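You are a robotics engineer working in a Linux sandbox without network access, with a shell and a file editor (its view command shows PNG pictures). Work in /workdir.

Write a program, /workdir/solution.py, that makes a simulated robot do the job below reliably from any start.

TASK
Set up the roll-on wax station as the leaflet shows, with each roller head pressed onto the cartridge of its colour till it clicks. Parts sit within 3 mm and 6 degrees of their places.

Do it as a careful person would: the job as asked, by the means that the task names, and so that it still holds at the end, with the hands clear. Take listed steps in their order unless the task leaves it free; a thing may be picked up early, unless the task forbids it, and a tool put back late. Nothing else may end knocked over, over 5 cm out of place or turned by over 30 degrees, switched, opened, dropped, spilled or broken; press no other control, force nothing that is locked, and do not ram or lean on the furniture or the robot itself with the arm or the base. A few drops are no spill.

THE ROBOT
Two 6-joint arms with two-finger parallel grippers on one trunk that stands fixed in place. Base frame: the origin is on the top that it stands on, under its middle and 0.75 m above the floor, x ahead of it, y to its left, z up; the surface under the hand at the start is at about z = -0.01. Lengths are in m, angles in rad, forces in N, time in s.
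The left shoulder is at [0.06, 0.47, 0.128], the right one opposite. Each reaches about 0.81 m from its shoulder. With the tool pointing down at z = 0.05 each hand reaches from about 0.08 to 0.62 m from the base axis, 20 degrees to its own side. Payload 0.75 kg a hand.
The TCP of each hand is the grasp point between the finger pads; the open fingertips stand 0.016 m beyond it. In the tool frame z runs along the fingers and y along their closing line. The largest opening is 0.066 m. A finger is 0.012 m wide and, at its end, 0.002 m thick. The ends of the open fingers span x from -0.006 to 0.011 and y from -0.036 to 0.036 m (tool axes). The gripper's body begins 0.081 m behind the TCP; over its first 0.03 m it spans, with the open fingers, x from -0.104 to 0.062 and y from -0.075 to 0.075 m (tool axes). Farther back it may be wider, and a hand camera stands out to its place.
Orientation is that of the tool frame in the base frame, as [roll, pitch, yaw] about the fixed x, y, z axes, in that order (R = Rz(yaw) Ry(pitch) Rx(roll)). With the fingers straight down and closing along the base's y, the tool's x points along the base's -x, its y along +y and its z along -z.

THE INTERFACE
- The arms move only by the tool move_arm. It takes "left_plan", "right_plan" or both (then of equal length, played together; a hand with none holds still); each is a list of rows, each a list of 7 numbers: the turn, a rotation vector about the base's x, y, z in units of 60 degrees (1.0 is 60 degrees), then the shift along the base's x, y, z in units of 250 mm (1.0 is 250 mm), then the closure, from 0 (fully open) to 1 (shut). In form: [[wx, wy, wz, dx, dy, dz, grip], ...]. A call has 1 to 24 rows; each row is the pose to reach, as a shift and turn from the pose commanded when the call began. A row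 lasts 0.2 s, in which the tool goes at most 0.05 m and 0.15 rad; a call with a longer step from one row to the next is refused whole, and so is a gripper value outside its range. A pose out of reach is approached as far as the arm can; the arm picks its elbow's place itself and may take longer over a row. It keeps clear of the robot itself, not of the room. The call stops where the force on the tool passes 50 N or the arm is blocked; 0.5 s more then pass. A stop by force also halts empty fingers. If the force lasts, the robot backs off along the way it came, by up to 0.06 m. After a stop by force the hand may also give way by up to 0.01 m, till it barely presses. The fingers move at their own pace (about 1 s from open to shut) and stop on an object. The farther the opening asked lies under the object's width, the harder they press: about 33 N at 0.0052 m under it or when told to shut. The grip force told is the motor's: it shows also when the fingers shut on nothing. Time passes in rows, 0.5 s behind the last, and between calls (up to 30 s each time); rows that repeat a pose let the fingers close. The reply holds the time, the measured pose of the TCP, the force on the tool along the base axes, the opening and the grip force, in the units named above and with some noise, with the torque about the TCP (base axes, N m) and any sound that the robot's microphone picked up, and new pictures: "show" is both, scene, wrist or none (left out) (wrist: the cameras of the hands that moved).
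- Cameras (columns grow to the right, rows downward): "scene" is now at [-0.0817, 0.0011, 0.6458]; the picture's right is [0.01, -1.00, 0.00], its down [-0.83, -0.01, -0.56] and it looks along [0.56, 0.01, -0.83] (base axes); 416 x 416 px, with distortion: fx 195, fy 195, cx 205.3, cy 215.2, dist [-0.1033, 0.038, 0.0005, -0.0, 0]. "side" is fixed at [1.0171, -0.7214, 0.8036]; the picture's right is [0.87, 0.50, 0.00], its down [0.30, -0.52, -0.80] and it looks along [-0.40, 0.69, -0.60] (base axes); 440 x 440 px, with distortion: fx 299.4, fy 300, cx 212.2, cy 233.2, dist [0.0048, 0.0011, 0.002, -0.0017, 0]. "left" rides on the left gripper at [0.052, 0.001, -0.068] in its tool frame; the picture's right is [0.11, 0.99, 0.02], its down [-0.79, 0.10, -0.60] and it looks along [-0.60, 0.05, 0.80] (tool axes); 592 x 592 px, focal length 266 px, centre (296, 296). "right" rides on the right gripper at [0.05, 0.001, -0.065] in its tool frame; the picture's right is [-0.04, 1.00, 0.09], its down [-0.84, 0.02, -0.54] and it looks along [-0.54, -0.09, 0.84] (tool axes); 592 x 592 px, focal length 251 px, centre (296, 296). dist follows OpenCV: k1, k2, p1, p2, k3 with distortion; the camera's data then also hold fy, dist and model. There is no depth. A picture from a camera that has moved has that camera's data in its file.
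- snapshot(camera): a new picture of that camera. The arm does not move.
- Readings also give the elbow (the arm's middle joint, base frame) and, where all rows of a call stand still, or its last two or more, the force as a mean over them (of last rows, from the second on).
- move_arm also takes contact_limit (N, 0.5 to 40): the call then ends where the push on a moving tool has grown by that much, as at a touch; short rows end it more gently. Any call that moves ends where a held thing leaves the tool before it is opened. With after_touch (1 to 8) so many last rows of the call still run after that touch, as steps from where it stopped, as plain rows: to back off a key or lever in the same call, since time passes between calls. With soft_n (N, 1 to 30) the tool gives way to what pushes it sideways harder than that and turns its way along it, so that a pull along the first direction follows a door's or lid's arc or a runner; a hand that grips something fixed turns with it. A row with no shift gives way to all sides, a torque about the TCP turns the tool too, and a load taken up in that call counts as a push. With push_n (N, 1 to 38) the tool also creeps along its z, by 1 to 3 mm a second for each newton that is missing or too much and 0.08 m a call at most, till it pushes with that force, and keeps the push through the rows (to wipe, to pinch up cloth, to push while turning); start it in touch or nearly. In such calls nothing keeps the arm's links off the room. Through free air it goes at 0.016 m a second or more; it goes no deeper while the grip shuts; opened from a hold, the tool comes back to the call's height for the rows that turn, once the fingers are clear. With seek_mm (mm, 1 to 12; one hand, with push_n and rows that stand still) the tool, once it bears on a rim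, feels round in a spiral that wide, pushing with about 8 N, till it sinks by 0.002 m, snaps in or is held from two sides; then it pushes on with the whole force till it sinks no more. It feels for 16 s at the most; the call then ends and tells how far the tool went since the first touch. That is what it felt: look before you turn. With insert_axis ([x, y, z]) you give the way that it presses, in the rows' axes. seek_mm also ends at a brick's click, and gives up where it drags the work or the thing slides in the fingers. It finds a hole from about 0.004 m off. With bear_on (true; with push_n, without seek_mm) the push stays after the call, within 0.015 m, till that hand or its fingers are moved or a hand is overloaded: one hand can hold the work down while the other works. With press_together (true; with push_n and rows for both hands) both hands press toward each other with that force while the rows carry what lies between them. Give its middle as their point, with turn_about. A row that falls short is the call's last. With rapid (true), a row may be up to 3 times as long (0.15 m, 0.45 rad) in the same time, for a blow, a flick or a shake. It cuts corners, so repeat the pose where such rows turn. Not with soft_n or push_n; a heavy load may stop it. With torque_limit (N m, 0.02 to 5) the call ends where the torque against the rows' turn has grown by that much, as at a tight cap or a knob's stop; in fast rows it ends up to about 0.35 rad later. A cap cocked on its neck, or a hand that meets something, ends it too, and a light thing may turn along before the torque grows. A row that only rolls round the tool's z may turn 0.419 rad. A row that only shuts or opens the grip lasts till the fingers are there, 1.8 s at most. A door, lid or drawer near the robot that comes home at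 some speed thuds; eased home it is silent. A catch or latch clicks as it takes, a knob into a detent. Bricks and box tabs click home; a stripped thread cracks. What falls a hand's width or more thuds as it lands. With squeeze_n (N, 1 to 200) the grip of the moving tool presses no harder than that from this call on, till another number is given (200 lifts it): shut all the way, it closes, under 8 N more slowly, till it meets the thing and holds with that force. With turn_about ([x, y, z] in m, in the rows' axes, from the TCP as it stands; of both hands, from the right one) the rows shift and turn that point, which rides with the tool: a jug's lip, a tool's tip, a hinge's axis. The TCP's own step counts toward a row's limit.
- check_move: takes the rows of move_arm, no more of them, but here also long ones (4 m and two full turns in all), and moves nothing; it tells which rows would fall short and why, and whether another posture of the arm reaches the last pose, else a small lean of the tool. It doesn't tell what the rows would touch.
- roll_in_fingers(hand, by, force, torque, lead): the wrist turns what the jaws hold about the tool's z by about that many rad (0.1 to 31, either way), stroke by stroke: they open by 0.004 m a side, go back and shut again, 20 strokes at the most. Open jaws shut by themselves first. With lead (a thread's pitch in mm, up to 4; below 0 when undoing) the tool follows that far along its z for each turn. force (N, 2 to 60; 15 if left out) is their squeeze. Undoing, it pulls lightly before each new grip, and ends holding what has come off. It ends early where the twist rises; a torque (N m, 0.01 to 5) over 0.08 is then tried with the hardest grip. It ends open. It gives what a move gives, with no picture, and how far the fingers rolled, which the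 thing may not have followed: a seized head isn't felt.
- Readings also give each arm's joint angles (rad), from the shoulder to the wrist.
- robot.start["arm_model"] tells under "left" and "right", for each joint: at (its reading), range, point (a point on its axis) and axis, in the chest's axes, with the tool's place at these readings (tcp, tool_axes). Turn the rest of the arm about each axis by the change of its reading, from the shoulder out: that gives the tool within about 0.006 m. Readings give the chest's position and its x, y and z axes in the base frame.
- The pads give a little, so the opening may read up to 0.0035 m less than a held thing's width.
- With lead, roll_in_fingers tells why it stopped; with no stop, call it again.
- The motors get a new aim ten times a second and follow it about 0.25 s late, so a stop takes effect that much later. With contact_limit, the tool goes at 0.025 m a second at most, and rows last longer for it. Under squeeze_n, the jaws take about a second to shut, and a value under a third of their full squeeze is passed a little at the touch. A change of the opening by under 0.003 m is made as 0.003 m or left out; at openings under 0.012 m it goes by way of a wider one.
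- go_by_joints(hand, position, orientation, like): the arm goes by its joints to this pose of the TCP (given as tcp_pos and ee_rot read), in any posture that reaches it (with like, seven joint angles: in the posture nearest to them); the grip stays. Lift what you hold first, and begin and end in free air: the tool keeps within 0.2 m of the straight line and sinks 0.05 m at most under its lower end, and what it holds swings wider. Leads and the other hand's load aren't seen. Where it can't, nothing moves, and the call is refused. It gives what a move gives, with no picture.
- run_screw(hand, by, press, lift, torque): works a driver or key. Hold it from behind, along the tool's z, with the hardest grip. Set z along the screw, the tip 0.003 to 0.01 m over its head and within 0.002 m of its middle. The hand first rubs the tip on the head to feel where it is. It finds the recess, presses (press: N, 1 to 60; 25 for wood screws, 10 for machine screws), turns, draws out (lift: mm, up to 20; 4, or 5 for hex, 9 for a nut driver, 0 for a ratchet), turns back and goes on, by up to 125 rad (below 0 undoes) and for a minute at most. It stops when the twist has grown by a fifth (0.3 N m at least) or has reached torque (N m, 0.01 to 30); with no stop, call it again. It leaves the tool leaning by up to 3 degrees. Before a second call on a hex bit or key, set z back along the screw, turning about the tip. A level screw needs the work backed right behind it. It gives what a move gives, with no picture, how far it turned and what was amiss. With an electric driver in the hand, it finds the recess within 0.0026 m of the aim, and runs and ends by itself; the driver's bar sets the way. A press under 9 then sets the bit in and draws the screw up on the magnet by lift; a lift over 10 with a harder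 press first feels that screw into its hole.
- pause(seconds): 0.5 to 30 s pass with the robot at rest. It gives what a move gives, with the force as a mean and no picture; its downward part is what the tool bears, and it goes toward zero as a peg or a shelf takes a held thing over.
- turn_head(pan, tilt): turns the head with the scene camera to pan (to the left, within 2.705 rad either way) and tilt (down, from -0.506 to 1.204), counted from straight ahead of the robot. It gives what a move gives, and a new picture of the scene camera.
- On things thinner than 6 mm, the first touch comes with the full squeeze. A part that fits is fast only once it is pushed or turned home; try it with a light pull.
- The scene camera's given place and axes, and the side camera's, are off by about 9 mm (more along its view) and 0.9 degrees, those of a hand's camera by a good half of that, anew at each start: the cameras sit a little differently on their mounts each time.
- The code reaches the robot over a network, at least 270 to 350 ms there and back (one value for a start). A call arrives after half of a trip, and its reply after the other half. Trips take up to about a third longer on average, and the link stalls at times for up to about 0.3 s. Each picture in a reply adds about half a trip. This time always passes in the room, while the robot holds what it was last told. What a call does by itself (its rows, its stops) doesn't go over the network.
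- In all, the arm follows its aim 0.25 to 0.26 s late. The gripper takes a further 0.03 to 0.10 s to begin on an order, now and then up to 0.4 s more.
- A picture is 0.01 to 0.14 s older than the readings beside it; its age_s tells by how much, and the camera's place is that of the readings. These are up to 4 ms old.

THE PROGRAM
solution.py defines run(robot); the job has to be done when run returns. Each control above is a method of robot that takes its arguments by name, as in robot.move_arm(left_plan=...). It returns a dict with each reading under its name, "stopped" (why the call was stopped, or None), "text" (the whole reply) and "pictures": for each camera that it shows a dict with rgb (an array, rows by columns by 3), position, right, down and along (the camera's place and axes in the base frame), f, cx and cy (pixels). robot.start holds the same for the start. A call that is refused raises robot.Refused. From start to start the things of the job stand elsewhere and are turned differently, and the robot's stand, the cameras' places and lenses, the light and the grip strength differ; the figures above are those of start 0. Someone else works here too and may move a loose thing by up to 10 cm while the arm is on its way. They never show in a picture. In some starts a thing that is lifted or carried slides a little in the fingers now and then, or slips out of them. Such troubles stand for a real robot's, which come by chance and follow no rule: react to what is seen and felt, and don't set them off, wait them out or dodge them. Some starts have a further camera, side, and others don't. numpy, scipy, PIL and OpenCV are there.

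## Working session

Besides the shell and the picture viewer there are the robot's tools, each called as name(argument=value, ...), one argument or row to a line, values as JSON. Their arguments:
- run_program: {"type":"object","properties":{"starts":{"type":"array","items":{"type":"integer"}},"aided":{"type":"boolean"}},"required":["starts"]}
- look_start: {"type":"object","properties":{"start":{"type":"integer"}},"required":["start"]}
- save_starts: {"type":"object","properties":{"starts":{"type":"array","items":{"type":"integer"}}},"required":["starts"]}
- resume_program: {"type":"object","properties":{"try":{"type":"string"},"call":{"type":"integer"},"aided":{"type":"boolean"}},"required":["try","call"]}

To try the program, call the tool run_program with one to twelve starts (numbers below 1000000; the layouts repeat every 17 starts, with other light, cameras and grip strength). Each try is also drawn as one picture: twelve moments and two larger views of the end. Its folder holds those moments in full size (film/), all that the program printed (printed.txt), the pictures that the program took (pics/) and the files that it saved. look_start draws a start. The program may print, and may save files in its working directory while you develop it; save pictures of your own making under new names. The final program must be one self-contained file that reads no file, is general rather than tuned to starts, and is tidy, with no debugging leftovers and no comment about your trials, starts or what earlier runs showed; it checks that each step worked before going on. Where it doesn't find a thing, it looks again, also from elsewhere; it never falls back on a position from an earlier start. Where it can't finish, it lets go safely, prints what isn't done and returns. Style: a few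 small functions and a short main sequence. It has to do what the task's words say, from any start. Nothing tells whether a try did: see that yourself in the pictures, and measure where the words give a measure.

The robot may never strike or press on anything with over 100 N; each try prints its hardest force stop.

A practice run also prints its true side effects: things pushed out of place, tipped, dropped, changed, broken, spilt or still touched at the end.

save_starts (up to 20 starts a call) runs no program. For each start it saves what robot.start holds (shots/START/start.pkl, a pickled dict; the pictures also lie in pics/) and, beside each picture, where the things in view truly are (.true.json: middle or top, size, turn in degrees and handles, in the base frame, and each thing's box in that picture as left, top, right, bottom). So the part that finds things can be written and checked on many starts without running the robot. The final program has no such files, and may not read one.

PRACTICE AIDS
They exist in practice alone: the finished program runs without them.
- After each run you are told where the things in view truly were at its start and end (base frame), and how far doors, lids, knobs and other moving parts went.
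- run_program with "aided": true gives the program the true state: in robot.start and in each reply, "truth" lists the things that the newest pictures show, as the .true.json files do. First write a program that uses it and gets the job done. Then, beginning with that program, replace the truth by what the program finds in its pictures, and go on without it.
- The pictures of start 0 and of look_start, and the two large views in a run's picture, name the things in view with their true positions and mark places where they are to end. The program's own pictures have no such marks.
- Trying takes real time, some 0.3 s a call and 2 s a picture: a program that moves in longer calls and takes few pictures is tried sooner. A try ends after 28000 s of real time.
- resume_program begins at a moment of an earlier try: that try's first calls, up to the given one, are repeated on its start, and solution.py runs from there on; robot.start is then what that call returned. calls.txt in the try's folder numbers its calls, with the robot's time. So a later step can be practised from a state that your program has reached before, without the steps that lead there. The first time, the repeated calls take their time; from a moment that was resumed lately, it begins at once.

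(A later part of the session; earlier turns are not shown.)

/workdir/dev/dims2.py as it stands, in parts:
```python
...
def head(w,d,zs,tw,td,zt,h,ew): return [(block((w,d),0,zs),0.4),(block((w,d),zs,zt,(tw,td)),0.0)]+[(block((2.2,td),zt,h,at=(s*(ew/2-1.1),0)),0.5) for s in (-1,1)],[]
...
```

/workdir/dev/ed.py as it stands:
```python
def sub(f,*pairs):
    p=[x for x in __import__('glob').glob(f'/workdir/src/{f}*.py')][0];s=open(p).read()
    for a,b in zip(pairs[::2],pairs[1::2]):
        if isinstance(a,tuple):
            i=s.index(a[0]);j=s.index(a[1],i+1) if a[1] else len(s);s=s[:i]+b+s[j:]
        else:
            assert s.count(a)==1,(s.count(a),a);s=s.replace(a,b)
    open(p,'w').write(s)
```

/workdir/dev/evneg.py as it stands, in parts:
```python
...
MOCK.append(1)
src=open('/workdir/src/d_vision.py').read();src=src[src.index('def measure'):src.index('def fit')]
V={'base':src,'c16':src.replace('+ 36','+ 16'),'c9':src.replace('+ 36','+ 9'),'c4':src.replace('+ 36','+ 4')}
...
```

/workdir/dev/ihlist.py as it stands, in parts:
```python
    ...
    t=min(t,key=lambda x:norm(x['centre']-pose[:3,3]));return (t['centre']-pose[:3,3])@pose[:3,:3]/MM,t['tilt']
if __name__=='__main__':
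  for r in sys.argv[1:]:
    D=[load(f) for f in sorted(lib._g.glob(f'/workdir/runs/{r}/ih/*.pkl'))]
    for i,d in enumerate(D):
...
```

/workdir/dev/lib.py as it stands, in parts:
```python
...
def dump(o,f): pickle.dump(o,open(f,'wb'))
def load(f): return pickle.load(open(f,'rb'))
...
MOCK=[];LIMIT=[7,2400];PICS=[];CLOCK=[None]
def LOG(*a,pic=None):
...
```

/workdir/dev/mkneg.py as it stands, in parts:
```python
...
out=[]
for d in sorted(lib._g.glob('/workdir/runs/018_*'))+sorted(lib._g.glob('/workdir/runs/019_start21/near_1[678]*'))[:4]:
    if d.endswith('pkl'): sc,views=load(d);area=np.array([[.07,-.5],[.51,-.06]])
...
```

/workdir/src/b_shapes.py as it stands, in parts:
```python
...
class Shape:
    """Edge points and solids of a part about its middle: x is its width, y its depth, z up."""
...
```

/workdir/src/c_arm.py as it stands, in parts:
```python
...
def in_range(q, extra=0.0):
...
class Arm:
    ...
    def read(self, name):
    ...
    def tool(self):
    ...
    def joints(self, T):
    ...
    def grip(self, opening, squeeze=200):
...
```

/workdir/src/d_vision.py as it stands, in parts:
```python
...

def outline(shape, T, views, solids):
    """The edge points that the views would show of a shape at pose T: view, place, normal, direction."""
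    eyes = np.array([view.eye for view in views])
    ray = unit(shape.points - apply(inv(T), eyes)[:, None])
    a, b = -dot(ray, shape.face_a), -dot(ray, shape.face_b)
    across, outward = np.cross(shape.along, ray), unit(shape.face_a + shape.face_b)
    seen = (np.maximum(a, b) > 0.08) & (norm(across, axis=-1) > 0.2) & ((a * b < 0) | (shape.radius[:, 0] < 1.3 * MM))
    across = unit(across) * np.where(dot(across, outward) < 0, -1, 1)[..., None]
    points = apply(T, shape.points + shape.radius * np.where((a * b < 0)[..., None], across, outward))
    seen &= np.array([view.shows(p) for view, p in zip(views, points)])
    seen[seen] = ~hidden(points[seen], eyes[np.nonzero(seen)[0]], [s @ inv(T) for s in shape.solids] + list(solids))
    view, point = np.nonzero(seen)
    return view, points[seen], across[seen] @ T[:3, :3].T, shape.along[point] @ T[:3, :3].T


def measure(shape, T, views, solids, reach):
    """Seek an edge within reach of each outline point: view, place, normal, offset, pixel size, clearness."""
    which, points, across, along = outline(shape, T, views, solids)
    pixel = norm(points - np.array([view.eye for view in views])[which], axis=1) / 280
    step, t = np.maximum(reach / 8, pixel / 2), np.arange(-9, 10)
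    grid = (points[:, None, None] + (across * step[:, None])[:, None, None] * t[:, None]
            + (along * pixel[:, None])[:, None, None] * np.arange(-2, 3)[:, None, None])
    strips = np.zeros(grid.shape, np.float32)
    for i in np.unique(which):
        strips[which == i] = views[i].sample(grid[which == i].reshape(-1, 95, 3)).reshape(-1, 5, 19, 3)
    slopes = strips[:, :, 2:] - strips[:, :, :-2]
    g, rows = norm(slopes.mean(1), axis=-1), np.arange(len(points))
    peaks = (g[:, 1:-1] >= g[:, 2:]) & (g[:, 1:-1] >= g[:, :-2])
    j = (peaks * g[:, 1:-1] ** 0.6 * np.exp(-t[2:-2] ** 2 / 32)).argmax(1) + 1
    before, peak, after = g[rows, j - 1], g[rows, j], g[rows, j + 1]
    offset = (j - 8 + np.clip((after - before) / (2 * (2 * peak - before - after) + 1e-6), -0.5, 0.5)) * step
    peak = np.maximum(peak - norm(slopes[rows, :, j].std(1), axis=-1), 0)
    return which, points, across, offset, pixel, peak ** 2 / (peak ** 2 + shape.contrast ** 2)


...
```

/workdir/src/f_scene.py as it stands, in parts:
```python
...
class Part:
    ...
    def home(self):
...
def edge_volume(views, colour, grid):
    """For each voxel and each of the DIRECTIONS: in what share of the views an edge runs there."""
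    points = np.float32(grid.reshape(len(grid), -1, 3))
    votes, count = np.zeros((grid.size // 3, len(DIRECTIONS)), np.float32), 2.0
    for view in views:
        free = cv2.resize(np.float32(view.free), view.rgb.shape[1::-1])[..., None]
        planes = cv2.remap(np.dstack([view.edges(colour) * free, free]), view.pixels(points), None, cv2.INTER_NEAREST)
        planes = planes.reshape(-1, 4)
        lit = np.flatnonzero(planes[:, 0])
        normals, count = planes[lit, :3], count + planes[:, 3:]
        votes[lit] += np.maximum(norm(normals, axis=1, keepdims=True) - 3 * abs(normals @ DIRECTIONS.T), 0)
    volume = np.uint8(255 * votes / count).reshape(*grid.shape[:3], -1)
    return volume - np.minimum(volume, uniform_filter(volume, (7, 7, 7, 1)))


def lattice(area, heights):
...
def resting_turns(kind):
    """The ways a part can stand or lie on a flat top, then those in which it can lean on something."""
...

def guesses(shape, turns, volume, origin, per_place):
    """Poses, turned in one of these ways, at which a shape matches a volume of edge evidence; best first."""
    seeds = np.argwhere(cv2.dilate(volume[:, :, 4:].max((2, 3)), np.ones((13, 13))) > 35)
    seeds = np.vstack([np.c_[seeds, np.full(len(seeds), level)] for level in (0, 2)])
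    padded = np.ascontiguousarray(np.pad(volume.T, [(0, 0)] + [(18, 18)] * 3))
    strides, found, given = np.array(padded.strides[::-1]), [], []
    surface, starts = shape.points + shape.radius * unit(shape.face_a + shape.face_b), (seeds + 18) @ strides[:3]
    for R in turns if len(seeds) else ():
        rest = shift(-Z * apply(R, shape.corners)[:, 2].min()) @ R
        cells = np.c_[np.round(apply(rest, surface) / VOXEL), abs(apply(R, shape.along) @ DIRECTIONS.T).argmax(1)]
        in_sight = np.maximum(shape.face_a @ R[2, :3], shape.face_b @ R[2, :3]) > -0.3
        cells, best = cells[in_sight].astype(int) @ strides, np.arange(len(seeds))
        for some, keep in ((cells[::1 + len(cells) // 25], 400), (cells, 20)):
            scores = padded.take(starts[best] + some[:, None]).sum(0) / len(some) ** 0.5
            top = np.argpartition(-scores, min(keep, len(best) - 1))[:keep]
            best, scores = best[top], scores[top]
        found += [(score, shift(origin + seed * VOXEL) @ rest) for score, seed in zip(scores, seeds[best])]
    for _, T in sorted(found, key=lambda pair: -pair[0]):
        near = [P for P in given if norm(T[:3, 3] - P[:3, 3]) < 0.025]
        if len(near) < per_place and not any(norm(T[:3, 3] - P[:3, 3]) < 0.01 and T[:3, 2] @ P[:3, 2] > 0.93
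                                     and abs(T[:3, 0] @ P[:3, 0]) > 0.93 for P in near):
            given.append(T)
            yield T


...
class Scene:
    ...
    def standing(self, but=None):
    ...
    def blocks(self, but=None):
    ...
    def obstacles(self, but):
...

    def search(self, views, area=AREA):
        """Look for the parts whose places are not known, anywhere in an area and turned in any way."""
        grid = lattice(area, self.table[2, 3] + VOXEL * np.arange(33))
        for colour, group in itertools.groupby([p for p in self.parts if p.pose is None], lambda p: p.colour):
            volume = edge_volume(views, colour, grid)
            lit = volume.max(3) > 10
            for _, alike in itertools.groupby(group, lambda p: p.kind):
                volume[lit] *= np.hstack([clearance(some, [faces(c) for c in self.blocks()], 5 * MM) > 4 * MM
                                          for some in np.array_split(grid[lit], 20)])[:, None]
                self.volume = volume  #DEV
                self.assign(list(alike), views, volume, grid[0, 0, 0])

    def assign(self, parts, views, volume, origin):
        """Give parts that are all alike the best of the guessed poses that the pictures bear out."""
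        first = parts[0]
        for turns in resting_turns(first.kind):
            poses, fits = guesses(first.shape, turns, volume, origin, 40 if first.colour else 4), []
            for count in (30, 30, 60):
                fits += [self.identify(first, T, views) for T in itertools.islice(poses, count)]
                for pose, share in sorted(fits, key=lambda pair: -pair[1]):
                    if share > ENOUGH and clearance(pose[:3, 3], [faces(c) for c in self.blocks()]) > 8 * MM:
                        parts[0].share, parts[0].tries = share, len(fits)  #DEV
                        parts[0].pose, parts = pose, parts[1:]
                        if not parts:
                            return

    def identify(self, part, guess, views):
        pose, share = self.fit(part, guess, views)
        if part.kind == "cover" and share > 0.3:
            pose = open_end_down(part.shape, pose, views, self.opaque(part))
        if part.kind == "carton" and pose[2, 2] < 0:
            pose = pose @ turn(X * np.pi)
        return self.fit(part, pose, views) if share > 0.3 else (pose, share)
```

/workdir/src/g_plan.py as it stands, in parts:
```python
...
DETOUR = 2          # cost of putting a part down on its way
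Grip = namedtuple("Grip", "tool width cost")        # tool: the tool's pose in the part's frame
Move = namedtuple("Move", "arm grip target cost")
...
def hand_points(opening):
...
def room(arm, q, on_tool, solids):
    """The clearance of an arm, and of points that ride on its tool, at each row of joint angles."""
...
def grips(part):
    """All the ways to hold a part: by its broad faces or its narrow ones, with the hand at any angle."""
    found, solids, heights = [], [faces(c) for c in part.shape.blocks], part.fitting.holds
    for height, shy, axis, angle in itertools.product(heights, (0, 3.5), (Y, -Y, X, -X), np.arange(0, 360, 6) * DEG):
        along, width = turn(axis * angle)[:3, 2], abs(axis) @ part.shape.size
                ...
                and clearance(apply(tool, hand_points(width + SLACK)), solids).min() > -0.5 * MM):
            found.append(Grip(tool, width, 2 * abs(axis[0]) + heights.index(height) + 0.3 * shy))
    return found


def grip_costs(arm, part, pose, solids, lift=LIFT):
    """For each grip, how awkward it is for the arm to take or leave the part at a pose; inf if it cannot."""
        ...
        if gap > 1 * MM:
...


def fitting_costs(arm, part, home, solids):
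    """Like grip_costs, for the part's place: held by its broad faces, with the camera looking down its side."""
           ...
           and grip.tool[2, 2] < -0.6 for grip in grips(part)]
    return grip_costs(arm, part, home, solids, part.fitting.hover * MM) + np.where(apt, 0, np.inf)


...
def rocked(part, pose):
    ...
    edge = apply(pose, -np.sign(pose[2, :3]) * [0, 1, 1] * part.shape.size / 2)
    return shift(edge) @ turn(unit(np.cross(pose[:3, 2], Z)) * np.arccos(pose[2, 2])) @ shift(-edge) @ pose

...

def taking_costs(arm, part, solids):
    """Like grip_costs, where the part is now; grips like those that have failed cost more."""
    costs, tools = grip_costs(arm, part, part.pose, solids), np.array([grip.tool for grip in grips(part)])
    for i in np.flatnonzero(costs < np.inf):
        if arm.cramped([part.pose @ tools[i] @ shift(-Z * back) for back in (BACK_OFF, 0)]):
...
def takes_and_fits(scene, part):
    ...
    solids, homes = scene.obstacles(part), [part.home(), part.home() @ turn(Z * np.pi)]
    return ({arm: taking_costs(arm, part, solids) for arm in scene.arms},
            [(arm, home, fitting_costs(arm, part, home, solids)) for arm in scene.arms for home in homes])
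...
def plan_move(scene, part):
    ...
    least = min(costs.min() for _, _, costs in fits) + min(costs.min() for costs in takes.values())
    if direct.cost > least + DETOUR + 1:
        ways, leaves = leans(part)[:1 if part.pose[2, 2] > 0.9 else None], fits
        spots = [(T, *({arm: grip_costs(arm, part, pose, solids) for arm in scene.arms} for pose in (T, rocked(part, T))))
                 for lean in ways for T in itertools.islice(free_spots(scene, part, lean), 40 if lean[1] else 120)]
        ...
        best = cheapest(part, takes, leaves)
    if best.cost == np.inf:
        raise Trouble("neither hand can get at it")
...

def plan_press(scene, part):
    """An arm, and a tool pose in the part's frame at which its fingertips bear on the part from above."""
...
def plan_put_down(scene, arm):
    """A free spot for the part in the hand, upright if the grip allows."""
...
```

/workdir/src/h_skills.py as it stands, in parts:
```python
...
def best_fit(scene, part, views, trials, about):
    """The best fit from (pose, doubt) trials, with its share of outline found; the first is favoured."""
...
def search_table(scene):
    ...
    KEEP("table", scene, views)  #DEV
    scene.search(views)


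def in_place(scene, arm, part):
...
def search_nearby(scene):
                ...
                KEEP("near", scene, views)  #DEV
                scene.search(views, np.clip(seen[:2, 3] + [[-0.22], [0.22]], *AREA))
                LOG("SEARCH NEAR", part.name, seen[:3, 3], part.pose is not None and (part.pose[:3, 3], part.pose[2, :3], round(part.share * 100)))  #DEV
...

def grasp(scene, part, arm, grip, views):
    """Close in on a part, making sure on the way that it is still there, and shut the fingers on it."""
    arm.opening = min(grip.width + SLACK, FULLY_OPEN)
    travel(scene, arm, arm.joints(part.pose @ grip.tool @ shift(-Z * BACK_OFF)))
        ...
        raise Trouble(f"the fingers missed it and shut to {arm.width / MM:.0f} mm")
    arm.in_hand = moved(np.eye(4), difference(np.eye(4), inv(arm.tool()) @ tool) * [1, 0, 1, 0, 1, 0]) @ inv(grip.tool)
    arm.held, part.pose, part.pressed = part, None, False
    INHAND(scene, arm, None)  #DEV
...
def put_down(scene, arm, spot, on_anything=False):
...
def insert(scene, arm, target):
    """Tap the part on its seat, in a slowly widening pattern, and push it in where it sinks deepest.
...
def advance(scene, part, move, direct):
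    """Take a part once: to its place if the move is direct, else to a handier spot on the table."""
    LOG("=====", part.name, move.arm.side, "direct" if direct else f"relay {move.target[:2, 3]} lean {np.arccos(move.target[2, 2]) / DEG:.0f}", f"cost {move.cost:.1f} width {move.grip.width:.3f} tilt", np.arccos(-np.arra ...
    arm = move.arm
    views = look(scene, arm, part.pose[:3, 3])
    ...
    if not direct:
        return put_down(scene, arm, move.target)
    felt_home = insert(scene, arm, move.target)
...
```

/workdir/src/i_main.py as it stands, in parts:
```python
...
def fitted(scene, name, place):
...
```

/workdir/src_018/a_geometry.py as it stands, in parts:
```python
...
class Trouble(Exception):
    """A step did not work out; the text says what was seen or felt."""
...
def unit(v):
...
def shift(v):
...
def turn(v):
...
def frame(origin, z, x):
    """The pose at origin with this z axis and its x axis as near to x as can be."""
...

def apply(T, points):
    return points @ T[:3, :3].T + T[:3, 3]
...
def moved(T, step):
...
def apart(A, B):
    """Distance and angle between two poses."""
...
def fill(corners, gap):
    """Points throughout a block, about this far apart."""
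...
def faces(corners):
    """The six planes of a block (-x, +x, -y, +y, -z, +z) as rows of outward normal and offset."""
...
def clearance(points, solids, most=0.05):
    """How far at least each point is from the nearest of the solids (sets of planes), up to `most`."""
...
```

```bash
cd /workdir/dev; export OMP_NUM_THREADS=1; cat > ihtest.py <<'E'
import lib;from lib import *
MOCK.append(1)
S=[]
for r in ['019_start15','019_start21','019_start24']:
    D=[load(f) for f in sorted(lib._g.glob(f'/workdir/runs/{r}/ih/*.pkl'))]
    for i,d in enumerate(D[:-1]):
        if not d['extra'] and D[i+1]['where']!='grasp': d['H']=D[i+1]['in_hand'];d['id']=(r[-2:],i);d['prev']=D[i-1];S.append(d)
def shape_of(d): return lib.Shape(HEAD_OF[d['colour']] if d['kind']=='head' else d['kind'],d['scale'])
def current(d,shape,H):
    class P: pass
    P.shape=shape;P.name='';P.opaque=lambda p:d['solids'];view=d['view']
    pose,pinch=view.tool@H,view.tool@shift(PINCH)
    slides=[pinch@shift([x,0,z])@turn(Y*angle)@inv(pinch) for x,z,angle in itertools.product((0,-0.007,0.007),(0,0.008,-.008),(0,-0.15,0.15))]
    trials=[(pose,(0.7,0.5,0.7,0.5,1,0.4))]+[(T@pose,(6,0.7,6,0.7,8,0.7)) for T in slides]
    return inv(view.tool)@best_fit(P,P,[view],trials,pinch)[0]
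lib.LOG=lambda *a,**k:0
def test(f,name,reps=2):
    rng=np.random.default_rng(1);res={};bad=[];t=time.time()
    for d in S:
        sh=shape_of(d);foot=-sh.middle;down=-d['view'].tool[2,:3]*[1,0,1]
        for k in range(1+reps):
            sl=shift(down*rng.uniform(2,12)*MM+X*rng.normal(0,1.5*MM)+PINCH)@turn(Y*rng.normal(0,3*DEG))@shift(-PINCH) if k else np.eye(4)
            H=f(d,sh,inv(sl)@d['H']);e=(apply(inv(d['H'])@H,foot)-foot)/MM;a=apart(H,d['H'])[1]/DEG
            res.setdefault((d['kind'],k>0),[]).append([abs(e[0]),abs(e[2]),a])
            if abs(e[0])>2 or abs(e[2])>3: bad.append((*d['id'],k))
    print(name,f'{time.time()-t:.0f}s')
    for kind in FITTINGS:
        print('  ',kind,*[f"| n{len(r)} med {np.median(r,0).round(1)} x>1.5:{(r[:,0]>1.5).sum()} z>2.5:{(r[:,1]>2.5).sum()} a>3:{(r[:,2]>3).sum()}" for r in (np.array(res[kind,k]) for k in (False,True))])
    return bad
if __name__=='__main__':
    src=open('/workdir/src/d_vision.py').read();o=src[src.index('def outline'):src.index('def measure')]
    if sys.argv[1]=='a': test(current,'current')
    else:
        o=o.replace('np.maximum(a, b) > 0.08','np.maximum(a, b) > 0.02').replace('(a * b < 0)','(np.minimum(a, b) < 0.3)')
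        exec(o,lib.__dict__);test(current,'creases')
E
python3 ihtest.py a > /tmp/a.txt & python3 ihtest.py b; wait; cat /tmp/a.txt
```

```text
creases 46s
   carton | n7 med [0.1 0.1 0.1] x>1.5:0 z>2.5:0 a>3:0 | n14 med [0.1 0.2 0.2] x>1.5:0 z>2.5:0 a>3:0
   warmer | n21 med [0.  0.  0.1] x>1.5:0 z>2.5:0 a>3:0 | n42 med [0.1 0.1 0.2] x>1.5:0 z>2.5:2 a>3:0
   cartridge | n19 med [0.  0.1 0.1] x>1.5:0 z>2.5:0 a>3:0 | n38 med [0.1 0.2 0.4] x>1.5:0 z>2.5:2 a>3:0
   head | n30 med [0.  0.  0.1] x>1.5:0 z>2.5:0 a>3:0 | n60 med [0.2 0.2 0.8] x>1.5:5 z>2.5:3 a>3:8
   cover | n22 med [0.1 0.1 0.1] x>1.5:0 z>2.5:0 a>3:0 | n44 med [0.2 0.2 0.5] x>1.5:6 z>2.5:1 a>3:2
current 46s
   carton | n7 med [0.1 0.1 0.1] x>1.5:0 z>2.5:0 a>3:0 | n14 med [0.1 0.2 0.2] x>1.5:0 z>2.5:0 a>3:0
   warmer | n21 med [0.  0.  0.1] x>1.5:0 z>2.5:0 a>3:0 | n42 med [0.  0.1 0.2] x>1.5:0 z>2.5:3 a>3:0
   cartridge | n19 med [0.  0.1 0.1] x>1.5:0 z>2.5:0 a>3:0 | n38 med [0.1 0.2 0.4] x>1.5:0 z>2.5:2 a>3:0
   head | n30 med [0.  0.  0.1] x>1.5:0 z>2.5:0 a>3:0 | n60 med [0.2 0.2 0.6] x>1.5:5 z>2.5:3 a>3:7
   cover | n22 med [0.1 0.1 0.1] x>1.5:0 z>2.5:0 a>3:0 | n44 med [0.3 0.2 0.5] x>1.5:6 z>2.5:1 a>3:3
```

```bash
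cd /workdir/dev; export OMP_NUM_THREADS=1; python3 - <<'E'
from ed import sub
sub('d_','''    seen = (np.maximum(a, b) > 0.08) & (norm(across, axis=-1) > 0.2) & ((a * b < 0) | (shape.radius[:, 0] < 1.3 * MM))
''','''    grazed, sharp = np.minimum(a, b) < 0.2, shape.radius[:, 0] < 1.3 * MM
    seen = (np.maximum(a, b) > 0.03) & (norm(across, axis=-1) > 0.2) & (grazed | sharp)
''','np.where((a * b < 0)[..., None], across, outward)','np.where(grazed[..., None], across, outward)')
E
cat > mkdrops.py <<'E'
import lib;from lib import *
MOCK.append(1);rng=np.random.default_rng(int(sys.argv[1]));out=[]
F=[f for r in('018_start1','018_start20','019_start15') for f in lib._g.glob(f'/workdir/runs/{r}*/st/*.pkl')]
def get(f):
    sc,steps=load(f)
    for p in sc.parts+[sc.dock]: p.fitting=FITTINGS.get(p.kind);p.pressed=False;p.setbacks=[]
    for a in sc.arms: a.camera=np.array([.051,0,-.067])
    left=[s for s in steps if not fitted(sc,s[0],s[-1])]
    ps=[p for p in sc.standing() if left and p.name==left[0][0] and not p.fitted]
    if not ps: return None,None
    p=ps[0];p.place=left[0][-1];p.holder=fitted(sc,p.fitting.holder,p.place) or sc.dock
    return sc,p
if __name__=='__main__':
  while len(out)<int(sys.argv[2]):
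    f=rng.choice(F);sc,p=get(f)
    if not p: continue
    B=sc.tops+sc.blocks(p);S=np.float32([faces(c) for c in B]);pts=np.vstack([fill(c,.006) for c in p.shape.blocks]);own=[faces(c) for c in p.shape.blocks]
    pts=pts[clearance(pts,own)>-.0005]
    t=rng.random();xy=p.pose[:2,3]*(1-t)+p.home()[:2,3]*t
    T=shift([*xy,.25]);T[:3,:3]=Rotation.random(random_state=rng.integers(1e9)).as_matrix();v=np.r_[rng.normal(0,.06,2),0]
    if clearance(apply(T,pts),S).min()<0: continue
    while clearance(apply(shift(-Z*.004)@T,pts),S).min()>0: T=shift(-Z*.004)@T
    goal=T[:2,3]+v[:2]
    for k in range(2500):
        s=10**rng.uniform(-1.2,0);st=rng.normal(0,1,6)*np.array([3*MM]*3+[4*DEG]*3)*s*(rng.random(6)<.7);N=moved(T,st)
        e=st[2]+(.3*norm(st[:2]) if k>1200 else 1.*(norm(N[:2,3]-goal)-norm(T[:2,3]-goal)))
        if e<(0.0003 if k<1200 else 0) and clearance(apply(N,pts),S,.002).min()>0: T=N
    out.append((str(f),T))
  dump(out,f'/tmp/drops{sys.argv[1]}.pkl')
E
python3 mkdrops.py 1 150 & python3 mkdrops.py 2 150; wait
cat > evdrops.py <<'E'
import sys;sys.argv=sys.argv[:1]+['0']+sys.argv[1:]
from mkdrops import *
Arm.cramped=lambda *a:False
res={};bad=[]
for i,(f,T) in enumerate(load('/tmp/drops1.pkl')+load('/tmp/drops2.pkl')):
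    sc,p=get(f);p.pose=T;S=sc.obstacles(p);c=min(grip_costs(a,p,T,S).min() for a in sc.arms)
    res.setdefault(p.kind,[]).append(c<np.inf)
    if c==np.inf:
        L=inv(sc.table)@T;bad.append(i);print(i,p.kind,(L[:3,3]/MM).round(),L[2,:3],'free:',min(grip_costs(a,p,T,S[:2]).min() for a in sc.arms)<99,flush=True)
print({k:(sum(v),len(v)) for k,v in res.items()});dump(bad,'/tmp/bad.pkl')
E
time python3 evdrops.py > /tmp/o.txt; head -30 /tmp/o.txt; tail -1 /tmp/o.txt
```

```text
1 cartridge [97. 73. 39.] [-0.98 -0.01 -0.17] free: True
4 carton [-255.  -44.   71.] [ 0.    1.   -0.01] free: False
7 warmer [-95. 166.  36.] [ 0.86 -0.5   0.  ] free: True
12 cover [ 18. -77.  41.] [0.94 0.35 0.04] free: True
13 head [ 65. -54.  68.] [-0.98  0.01 -0.2 ] free: True
14 head [-44. -90.  19.] [ 0.    0.99 -0.12] free: True
24 head [160. -22.  25.] [ 0.   -0.92  0.4 ] free: True
25 cartridge [-34. -44.  69.] [-1.   -0.01  0.  ] free: True
47 head [167.  22.  28.] [ 0.38 -0.93 -0.03] free: True
51 cartridge [308.  20.  19.] [ 0.  1. -0.] free: True
63 cartridge [ -1. -81.  52.] [-0.55 -0.68 -0.5 ] free: True
68 head [154.  15.  19.] [ 0.01  0.9  -0.44] free: True
76 warmer [-92. 118.  44.] [-1.   -0.02  0.08] free: True
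83 cartridge [ 17. -81.  35.] [0.73 0.68 0.03] free: True
85 head [234.  19.  19.] [ 0.  1. -0.] free: True
86 carton [-321.   44.   16.] [ 0.  1. -0.] free: False
87 head [ 80. -90.  27.] [-0.   -0.67  0.74] free: True
89 cover [-107.  -56.   76.] [-1.  0.  0.] free: True
90 cartridge [ 54. -87.  19.] [-0. -1.  0.] free: True
99 cartridge [383. -11.  20.] [ 0.01 -1.   -0.  ] free: True
100 warmer [-17. 123.  26.] [-0.  1. -0.] free: True
114 warmer [-262.  200.   19.] [ 0. -1.  0.] free: True
115 carton [-115.  -67.   38.] [-0.7  -0.72  0.  ] free: True
120 carton [-103.  -57.   51.] [-0.33  0.95 -0.  ] free: False
125 cover [31. 80. 39.] [-0.88 -0.48  0.  ] free: True
136 head [ 91. -68.  34.] [0.95 0.32 0.  ] free: True
142 cover [-146.  -46.   40.] [-0.82  0.56  0.1 ] free: True
152 carton [-76. -54.  53.] [-0.16  0.98 -0.14] free: False
157 carton [-187.   61.   36.] [ 0.   -0.92 -0.4 ] free: False
160 warmer [-157.  -36.   25.] [-0.  1.  0.] free: True
{'cartridge': (np.int64(56), 72), 'head': (np.int64(63), 76), 'carton': (np.int64(5), 20), 'cover': (np.int64(66), 74), 'warmer': (np.int64(48), 58)}
real	0m35.037s
user	0m34.390s
sys	0m0.636s
```

```bash
cd /workdir/dev; export OMP_NUM_THREADS=1; cat > evdrops2.py <<'E'
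import sys;sys.argv=sys.argv[:1]+['0']+sys.argv[1:]
from mkdrops import *
def odd(part,n=12000):
    core=part.shape.blocks[0];lo,hi=core.min(0),core.max(0);own=[faces(c) for c in part.shape.blocks]
    for _ in range(n):
        axis=(Y,-Y,X,-X)[rng.integers(4)];width=abs(axis)@part.shape.size
        along=turn(axis*rng.uniform(0,7))[:3,2];pinch=rng.uniform(lo+.005,hi-.005)*(1-abs(axis))
        skew=rng.uniform(-1,1,3)*[40,0,15]*rng.random()*DEG
        tool=frame(pinch,along,np.cross(axis,along))@turn(skew)@shift(-PINCH+Y*rng.normal(0,.002))
        opening=min(width+rng.uniform(.007,.02)+norm(skew)*.02,FULLY_OPEN)
        if width<.0665 and (part.pose@tool)[2,2]<-.3 and clearance(apply(tool,hand_points(round(opening,3))),own).min()>(1*MM if width<.06 else -.0005):
            yield tool,round(opening,3),norm(skew)/DEG,norm(pinch)/MM
D=load('/tmp/drops1.pkl')+load('/tmp/drops2.pkl');left=[]
for i in load('/tmp/bad.pkl'):
    f,T=D[i];sc,p=get(f);p.pose=T;S=sc.obstacles(p);ok=[]
    G=list(odd(p));tools=T@np.array([g[0] for g in G]) if G else None
    for a in sc.arms if G else ():
        q=a.joints(np.stack([tools@shift(-Z*BACK_OFF*s) for s in(0,.4,1)]+[shift(Z*LIFT*s)@tools for s in(.4,1)],1))
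        for k in np.flatnonzero(in_range(q).all(1)):
            if room(a,q[k],hand_points(G[k][1]),S).min()>MM: ok.append(G[k][2:])
    L=inv(sc.table)@T
    if ok: print(i,p.kind[:5],len(ok),np.round(min(ok,key=lambda g:g[0]+g[1]/3)),end='; ')
    else: left.append(i);print('\n NONE',i,p.kind,(L[:3,3]/MM).round(),L[2,:3])
dump(left,'/tmp/bad2.pkl')
E
time python3 evdrops2.py | grep -v '^$'
```

```text
1 cartr 310 [ 0. 17.]; 4 carto 32 [23. 31.]; 
 NONE 7 warmer [-95. 166.  36.] [ 0.86 -0.5   0.  ]
12 cover 32 [0. 7.]; 13 head 19 [ 0. 10.]; 
 NONE 14 head [-44. -90.  19.] [ 0.    0.99 -0.12]
24 head 88 [ 0. 10.]; 
 NONE 25 cartridge [-34. -44.  69.] [-1.   -0.01  0.  ]
47 head 34 [13.  9.]; 51 cartr 12 [12.  4.]; 63 cartr 73 [ 6. 12.]; 68 head 24 [7. 9.]; 76 warme 15 [ 0. 37.]; 83 cartr 81 [4. 1.]; 85 head 27 [ 7. 10.]; 
 NONE 86 carton [-321.   44.   16.] [ 0.  1. -0.]
 NONE 87 head [ 80. -90.  27.] [-0.   -0.67  0.74]
89 cover 13 [ 4. 24.]; 
 NONE 90 cartridge [ 54. -87.  19.] [-0. -1.  0.]
99 cartr 246 [ 0. 19.]; 100 warme 6 [ 4. 21.]; 114 warme 5 [ 1. 34.]; 115 carto 52 [ 1. 24.]; 120 carto 6 [12. 38.]; 125 cover 3 [17. 10.]; 136 head 2 [38. 11.]; 142 cover 98 [2. 5.]; 152 carto 1 [29. 31.]; 
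 NONE 157 carton [-187.   61.   36.] [ 0.   -0.92 -0.4 ]
160 warme 13 [ 1. 37.]; 
 NONE 161 head [158.   3.  19.] [ 0.   -1.   -0.03]
 NONE 162 warmer [-67.  85.  26.] [-0.  1. -0.]
165 cartr 30 [6. 5.]; 168 head 123 [12. 10.]; 182 head 22 [0. 9.]; 188 cartr 6 [11.  8.]; 
 NONE 190 carton [-53.   6.  54.] [-0.  1.  0.]
198 warme 100 [1. 8.]; 203 cartr 177 [ 1. 18.]; 212 warme 140 [ 1. 20.]; 215 cover 106 [ 1. 20.]; 216 cartr 39 [9. 9.]; 222 carto 45 [ 1. 35.]; 
 NONE 231 cartridge [152. 171.  27.] [-0.86 -0.51  0.  ]
233 warme 1 [ 4. 41.]; 
 NONE 244 carton [-27.   8.  53.] [-0. -1.  0.]
251 carto 93 [ 2. 26.]; 256 cartr 4 [36. 32.]; 259 cover 40 [14.  3.]; 260 warme 314 [ 1. 22.]; 
 NONE 263 cartridge [-102.  145.   25.] [-0.24  0.97 -0.  ]
271 carto 158 [ 1. 25.]; 
 NONE 272 carton [-187. -169.   14.] [-0.13 -0.99  0.01]
273 cover 42 [ 0. 10.]; 278 carto 494 [ 1. 12.]; 279 cover 16 [12.  1.]; 284 cartr 8 [11.  7.]; 
 NONE 290 head [-79. -48.  73.] [ 1.    0.   -0.01]
 NONE 291 carton [-17.  88.  40.] [-0.    0.87 -0.48]
 NONE 292 head [104. -68.  52.] [ 0.19  0.57 -0.8 ]
297 carto 4 [16. 42.]; 299 cartr 3 [12. 23.]; 
real	1m49.465s
user	1m49.162s
sys	0m0.278s
```

```bash
cd /workdir/dev; export OMP_NUM_THREADS=1; cat > /tmp/e2.py <<'E'
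import sys;sys.path.insert(0,'/workdir/dev')
from ed import sub
sub('f_',('def guesses(','    padded ='),'''def guesses(shape, turns, volume, origin, per_place, aloft):
    """Poses, turned in one of these ways, at which a shape matches a volume of edge evidence; best first.
    The shape rests on the table or the board, or if aloft at any height."""
    if aloft:
        around = uniform_filter(np.float32(volume.max(3)) ** 2, round(shape.size.max() / VOXEL) + 2)
        seeds = np.argwhere(around > np.quantile(around, 0.975))
    else:
        seeds = np.argwhere(cv2.dilate(volume[:, :, 4:].max((2, 3)), np.ones((13, 13))) > 35)
        seeds = np.vstack([np.c_[seeds, np.full(len(seeds), level)] for level in (0, 2)])
''','rest = shift(-Z * apply(R, shape.corners)[:, 2].min()) @ R','rest = R if aloft else shift(-Z * apply(R, shape.corners)[:, 2].min()) @ R',
('    def search(self','        for colour, group'),'''    def search(self, views, near=None):
        """Look for the parts whose places are not known: all over the table, or near a point and at any height."""
        area = AREA if near is None else np.clip(near[:2] + [[-0.22], [0.22]], *AREA)
        grid = lattice(area, self.table[2, 3] + np.arange(0, 0.122 if near is None else 0.23, VOXEL))
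''','volume, grid[0, 0, 0])','volume, grid[0, 0, 0], near is not None)',
'def assign(self, parts, views, volume, origin):','def assign(self, parts, views, volume, origin, any_height):',
('        first = parts[0]','            for count in'),'''        first, (level, tipped) = parts[0], resting_turns(parts[0].kind)
        for turns, aloft in [(level, False), (tipped, False)] + [(level + tipped, True)] * any_height:
            poses, fits = guesses(first.shape, turns, volume, origin, 40 if first.colour else 4, aloft), []
''','clearance(pose[:3, 3], [faces(c) for c in self.blocks()]) > 8 * MM:','self.has_room(first, pose):',
'    def identify(self','''    def has_room(self, part, pose):
        """Whether nothing else is where the part's middle would be; a cover may be round a head."""
        others = [other for other in self.standing() if {part.kind, other.kind} != {"cover", "head"}]
        solids = [faces(c) for c in ROBOT + self.racks + [self.leaflet]] + [s for p in others for s in p.solids()]
        return clearance(pose[:3, 3], solids) > 6 * MM

    def identify(self''')
sub('h_','scene.search(views, np.clip(seen[:2, 3] + [[-0.22], [0.22]], *AREA))','scene.search(views, seen[:3, 3])',
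'''    scene.search(views)
''','''    scene.search(views)
    scene.search(views, scene.dock.pose[:3, 3])
''',
'arm.opening = min(grip.width + SLACK, FULLY_OPEN)','arm.opening = grip.opening',
('    arm.in_hand = moved(np.eye(4), difference','    arm.held, part.pose'),'    arm.in_hand = squared_up(inv(arm.tool()) @ part.pose)\n',
'def grasp(','''def squared_up(in_hand):
    """How a part sits in the tool frame once the pads have centred it and lie flat on its faces."""
    facing = max(np.hstack([in_hand[:3, :3], -in_hand[:3, :3]]).T, key=Y.dot)
    in_hand = swung(facing, Y, PINCH) @ in_hand
    return shift(-Y * in_hand[1, 3]) @ in_hand


def grasp(''',
'put_down(scene, arm, move.target)','put_down(scene, arm, plan_put_down(scene, arm) if move.target is None else move.target)')
sub('a_','def apply(T','''def swung(a, b, pivot):
    """The shortest turn about a point that brings direction a into direction b."""
    return shift(pivot) @ turn(unit(np.cross(a, b)) * np.arccos(min(a @ b, 1))) @ shift(-pivot)


def apply(T''')
sub('g_','shift(edge) @ turn(unit(np.cross(pose[:3, 2], Z)) * np.arccos(pose[2, 2])) @ shift(-edge) @ pose','swung(pose[:3, 2], Z, edge) @ pose',
'"tool width cost")','"tool width opening cost")',
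'found.append(Grip(tool, width, 2 * abs(axis[0]) + heights.index(height) + 0.3 * shy))',
'''cost = 2 * abs(axis[0]) + heights.index(height) + 0.3 * shy
            found.append(Grip(tool, width, min(width + SLACK, FULLY_OPEN), cost))''',
('def grip_costs','def fitting_costs'),'''def odd_grips(part):
    """Random grips for a part in a tight spot: shallow, off its middle, askew, or with little slack."""
    found, solids, body = [], [faces(c) for c in part.shape.blocks], part.shape.blocks[0]
    for axis in random.choice([Y, -Y, X, -X], 15000):
        along, width = turn(axis * random.uniform(0, 2 * np.pi))[:3, 2], abs(axis) @ part.shape.size
        pinch = random.uniform(body.min(0) + 5 * MM, body.max(0) - 5 * MM) * (1 - abs(axis))
        askew = random.uniform(-1, 1, 3) * [40, 0, 15] * random.random() * DEG
        tool = frame(pinch, along, np.cross(axis, along)) @ turn(askew) @ shift(Y * random.normal(0, 2 * MM) - PINCH)
        opening = min(round(width + random.uniform(0.007, 0.02) + 0.02 * norm(askew), 3), FULLY_OPEN)
        if width < FULLY_OPEN + 0.5 * MM and (part.pose @ tool)[2, 2] < -0.4:
            gap = clearance(apply(tool, hand_points(opening)), solids).min()
            if gap > min(1 * MM, (opening - width) / 2 - 1.5 * MM):
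                found.append(Grip(tool, width, opening, 6 * norm(askew) + 6 * MM / (gap + 2 * MM)))
    return found


def grip_costs(arm, options, pose, solids, lift=LIFT):
    """For each grip, how awkward it is for the arm to take or leave a part at a pose; inf if it cannot."""
    tools = pose @ np.array([grip.tool for grip in options])
    stops = [tools @ shift(-Z * BACK_OFF * s) for s in (0, 0.4, 1)] + [shift(Z * lift * s) @ tools for s in (0.4, 1)]
    q, costs = arm.joints(np.stack(stops, 1)), np.full(len(tools), np.inf)
    for i in np.flatnonzero(in_range(q).all(1) & (tools[:, 2, 2] < -0.4) & (np.ptp(q, axis=1).max(1) < 1.5)):
        gap = room(arm, q[i], hand_points(options[i].opening), solids).min()
        if gap > 1 * MM:
            strain = 0.05 / (0.05 + np.minimum(q[i] - LOWEST, HIGHEST - q[i]).min()) + 0.2 / (q[i, :, 2].min() - 0.35)
            lever = norm(apply(tools[i], PINCH)[:2] - pose[:2, 3])
            costs[i] = options[i].cost + 4 * (1 + tools[i, 2, 2]) + 6 * MM / (gap + MM) + strain + lever / 0.04
    return costs


''','grip_costs(arm, part, home,','grip_costs(arm, grips(part), home,','grip_costs(arm, part, pose, solids) for','grip_costs(arm, grips(part), pose, solids) for',
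'def taking_costs(arm, part, solids):','def taking_costs(arm, part, options, solids):',
'costs, tools = grip_costs(arm, part, part.pose, solids), np.array([grip.tool for grip in grips(part)])\n    for i in np.flatnonzero(costs < np.inf):',
'costs, tools = grip_costs(arm, options, part.pose, solids), np.array([grip.tool for grip in options])\n    costs[np.argsort(costs)[150:]] = np.inf\n    for i in np.flatnonzero(costs < np.inf):',
'taking_costs(arm, part, solids) for','taking_costs(arm, part, grips(part), solids) for',
('    if best.cost == np.inf:','def plan_press'),'''    return (best, best.cost == direct.cost) if best.cost < np.inf else (plan_rescue(scene, part), False)


def plan_rescue(scene, part):
    """A move that only gets a part out of a tight spot, to be put down wherever its grip allows."""
    options, solids = grips(part) + odd_grips(part), scene.obstacles(part)
    takes = {arm: taking_costs(arm, part, options, solids) for arm in scene.arms}
    arm = min(takes, key=lambda arm: takes[arm].min())
    if takes[arm].min() == np.inf:
        raise Trouble("neither hand can get at it")
    return Move(arm, options[takes[arm].argmin()], None, takes[arm].min())


''','    if direct.cost > least + DETOUR + 1:','    if direct.cost > least + DETOUR + 1:')
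sub('h_',('    LOG("=====", part.name, move','    arm = move.arm'),'    ANNOUNCE(part, move, direct)  #DEV\n')
open('/workdir/dev/lib.py','a').write('''def ANNOUNCE(part,move,direct):
    T=part.pose if move.target is None else move.target
    LOG("=====", part.name, move.arm.side, "direct" if direct else f"relay {'RESCUE' if move.target is None else ''}{T[:2, 3]} lean {np.arccos(T[2, 2]) / DEG:.0f}", f"cost {move.cost:.1f} width {move.grip.width:.3f} tilt", np.arccos(-np.array([part.pose, T])[:, 2, :3] @ move.grip.tool[:3, 2]) / DEG)
def upgrade(sc):
    for p in sc.parts+[sc.dock]: p.fitting=FITTINGS.get(p.kind);p.__dict__.setdefault('pressed',False)
    for a in sc.arms: a.__dict__.setdefault('camera',np.array([.051,0,-.067]))
''')
E
python3 /tmp/e2.py; ls ../runs/018_*/table*
cat > /tmp/t.py <<'E'
import sys;sys.path.insert(0,'/workdir/dev')
import lib;from lib import *
MOCK.append(1)
for f,names in [('018_start21/near_764',['green cartridge']),('018_start21/table_903',['green cartridge','carton']),('018_start24/table_1306',['green head','pink head','carton'])]:
  for name in names:
    sc,views=load(f'/workdir/runs/{f}.pkl');upgrade(sc)
    p=[p for p in sc.parts if p.name==name][0];old=p.pose;sc.parts=[q for q in sc.parts if q.pose is not None or q is p];p.pose=None;t=time.time()
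    sc.search(views,sc.dock.pose[:3,3])
    print(f,name,len(sc.parts),f'{time.time()-t:.0f}s',p.pose is not None and (p.pose[:3,3]/MM,p.pose[2,:3],p.share,p.tries),old is not None and old[:3,3]/MM)
E
python3 /tmp/t.py
```

```text
../runs/018_start20/table_942.pkl
../runs/018_start21/table_1047.pkl
../runs/018_start21/table_1191.pkl
../runs/018_start21/table_903.pkl
../runs/018_start24/table_1306.pkl
../runs/018_start24/table_872.pklTraceback (most recent call last):
  File "/tmp/t.py", line 6, in <module>
    sc,views=load(f'/workdir/runs/{f}.pkl');upgrade(sc)
             ~~~~^^^^^^^^^^^^^^^^^^^^^^^^^^
  File "/workdir/dev/lib.py", line 8, in load
    def load(f): return pickle.load(open(f,'rb'))
                        ~~~~~~~~~~~^^^^^^^^^^^^^^
TypeError: Grip.__new__() missing 1 required positional argument: 'cost'
```

```bash
cd /workdir/dev; export OMP_NUM_THREADS=1; echo "Grip.__new__.__defaults__=(0,)" >> lib.py; python3 /tmp/t.py
```

```text
018_start21/near_764 green cartridge 13 12s (array([311.38, -84.75, 145.36]), array([0.82, 0.  , 0.57]), np.float64(0.7466391054101237), 30) False
018_start21/table_903 green cartridge 13 23s False False
018_start21/table_903 carton 12 26s False [355.29 -17.27  69.64]
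018_start24/table_1306 green head 12 18s (array([ 354.77, -130.21,  151.02]), array([ 0.19, -0.  ,  0.98]), np.float64(0.7321136543071814), 30) False
018_start24/table_1306 pink head 11 20s (array([356.61, -37.95, 147.41]), array([0., 0., 1.]), np.float64(0.7009011525033463), 30) [356.63 -38.03 147.43]
018_start24/table_1306 carton 11 18s (array([408.12, -39.61,  63.56]), array([ 0., -0.,  1.]), np.float64(0.7632108758547715), 120) [408.18 -39.21  63.74]
```

```bash
cd /workdir/dev; export OMP_NUM_THREADS=1; cat > /tmp/t2.py <<'E'
import sys;sys.path.insert(0,'/workdir/dev')
import lib;from lib import *
MOCK.append(1)
sc,views=load(f'/workdir/runs/018_start21/near_764.pkl');upgrade(sc);sc.search(views,sc.dock.pose[:3,3]);G=[p for p in sc.parts if p.name=='green cartridge'][0].pose
for name in ['green cartridge','carton']:
    sc,views=load(f'/workdir/runs/018_start21/table_903.pkl');upgrade(sc)
    p=[p for p in sc.parts if p.name==name][0];T=G if p.pose is None else p.pose;sc.parts=[q for q in sc.parts if q.pose is not None or q is p];p.pose=None
    print(name,sc.fit(p,T,views)[1],(sc.fit(p,T,views)[0]-T)[:3,3]/MM)
    sc.assign=lambda *a:0;near=sc.dock.pose[:3,3];sc.search(views,near);v=sc.volume
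    o=np.r_[np.clip(near[:2]-.22,*AREA),sc.table[2,3]];c=tuple(np.round((T[:3,3]-o)/VOXEL).astype(int))
    around=uniform_filter(np.float32(v.max(3))**2,round(p.shape.size.max()/VOXEL)+2);print('quantile',(around<around[c]).mean())
    l,t=resting_turns(p.kind);g=list(itertools.islice(guesses(p.shape,l+t,v,o,40 if p.colour else 4,True),120))
    print([(i,round(norm(P[:3,3]-T[:3,3])/MM),round(P[:3,2]@T[:3,2],2)) for i,P in enumerate(g) if norm(P[:3,3]-T[:3,3])<.02][:10],[P[:3,3].round(2).tolist() for P in g[:40:5]])
E
python3 /tmp/t2.py
```

```text
green cartridge 0.7750909287667894 [ 0.78 -0.02 -0.47]
quantile 0.999826245702477
[(1, 7, np.float64(0.99)), (3, 18, np.float64(0.87)), (6, 8, np.float64(0.99)), (7, 8, np.float64(0.99)), (8, 11, np.float64(-0.99)), (9, 19, np.float64(-0.87)), (10, 15, np.float64(0.95)), (11, 7, np.float64(0.99)), (12, 12, np.float64(0.84)), (13, 3, np.float64(-0.99))] [[0.31, -0.1, 0.17], [0.32, -0.11, 0.16], [0.31, -0.1, 0.16], [0.32, -0.11, 0.19], [0.33, -0.14, 0.16], [0.31, -0.1, 0.14], [0.32, -0.12, 0.17], [0.33, -0.15, 0.17]]
carton 0.7080794815923296 [ 0.   -0.06  0.16]
quantile 0.3002578513775241
[] [[0.24, 0.16, 0.21], [0.14, -0.19, 0.2], [0.15, -0.18, 0.2], [0.15, -0.2, 0.18], [0.19, 0.15, 0.21], [0.16, -0.15, 0.21], [0.15, 0.15, 0.22], [0.12, -0.18, 0.17]]
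```

```bash
cd /workdir/dev; export OMP_NUM_THREADS=1; cat > /tmp/e3.py <<'E'
import sys;sys.path.insert(0,'/workdir/dev')
from ed import sub
sub('f_',('def guesses(','    padded ='),'''def guesses(shape, turns, volume, grid, per_place, supports):
    """Poses, turned in one of these ways, at which a shape matches a volume of edge evidence; best first.
    Without supports it rests on the table or the board; with them, it is next to one at any height."""
    if supports:
        gaps = np.array([clearance(layer, supports, 0.07) for layer in grid])
        around = uniform_filter(np.float32(volume.max(3)) ** 3, round(shape.size.max() / VOXEL) + 2)
        around *= (gaps > shape.size.min() / 2 - VOXEL) & (gaps < shape.size.max() / 2 + VOXEL)
        seeds = np.argwhere(around > np.quantile(around, 0.94))
    else:
        seeds = np.argwhere(cv2.dilate(volume[:, :, 4:].max((2, 3)), np.ones((13, 13))) > 35)
        seeds = np.vstack([np.c_[seeds, np.full(len(seeds), level)] for level in (0, 2)])
''','R if aloft else','R if supports else','shift(origin + seed * VOXEL)','shift(grid[tuple(seed)])',
'volume, grid[0, 0, 0], near is not None)','volume, grid, near is not None)','volume, origin, any_height):','volume, grid, any_height):',
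('        for turns, aloft in','            for count in'),'''        supports = [faces(c) for c in self.racks] + [s for p in self.standing() if p.kind != "head" for s in p.solids()]
        for turns, next_to in [(level, None), (tipped, None)] + [(level + tipped, supports)] * any_height:
            poses, fits = guesses(first.shape, turns, volume, grid, 40 if first.colour else 4, next_to), []
''',
'''        planes = planes.reshape(-1, 4)
''','''        planes = planes.reshape(-1, 4) * (norm(points - np.float32(view.eye), axis=-1) > 0.09).reshape(-1, 1)
''')
E
python3 /tmp/e3.py; cat >> /tmp/t2.py <<'E'
    print([(round(s,2),round(norm(P[:3,3]-T[:3,3])/MM),sc.has_room(p,P)) for P,s in (sc.identify(p,P,views) for P in g[:12])])
E
sed -i 's/l+t,v,o,40 if p.colour else 4,True/l+t,v,lattice(np.clip(near[:2]+[[-.22],[.22]],*AREA),sc.table[2,3]+np.arange(0,.23,VOXEL)),40 if p.colour else 4,[s for q in sc.standing() for s in q.solids()]/' /tmp/t2.py; python3 /tmp/t2.py | sed 's/np.float64//g; s/np.//g'
```

```text
green cartridge 0.7750909287667894 [ 0.78 -0.02 -0.47]
quantile 0.9998250873404936
[(1, 7, (0.99)), (3, 18, (0.87)), (6, 8, (0.99)), (7, 8, (0.99)), (8, 11, (-0.99)), (9, 19, (-0.87)), (10, 15, (0.95)), (11, 7, (0.99)), (12, 12, (0.84)), (13, 3, (-0.99))] [[0.31, -0.1, 0.17], [0.32, -0.11, 0.16], [0.31, -0.1, 0.16], [0.3, -0.08, 0.14], [0.33, -0.14, 0.17], [0.32, -0.13, 0.15], [0.32, -0.12, 0.17], [0.31, -0.09, 0.16]]
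[((0.35), 23, True_), ((0.47), 5, True_), ((0.34), 27, True_), ((0.36), 17, True_), ((0.37), 30, True_), ((0.32), 35, True_), ((0.52), 4, True_), ((0.34), 7, True_), ((0.57), 8, True_), ((0.36), 18, True_), ((0.37), 13, True_), ((0.55), 2, True_)]
carton 0.7080794815923296 [ 0.   -0.06  0.16]
quantile 0.2999937448452892
[] [[0.31, -0.08, 0.14], [0.32, -0.08, 0.14], [0.25, -0.12, 0.16], [0.14, -0.04, 0.02], [0.34, -0.02, 0.16], [0.21, 0.04, 0.03], [0.24, 0.04, 0.17], [0.23, -0.13, 0.03]]
[((0.43), 107, True_), ((0.37), 114, True_), ((0.28), 146, True_), ((0.35), 108, True_), ((0.29), 125, True_), ((0.45), 96, True_), ((0.31), 107, True_), ((0.21), 114, True_), ((0.21), 114, True_), ((0.28), 118, True_), ((0.23), 172, True_), ((0.23), 172, True_)]
```

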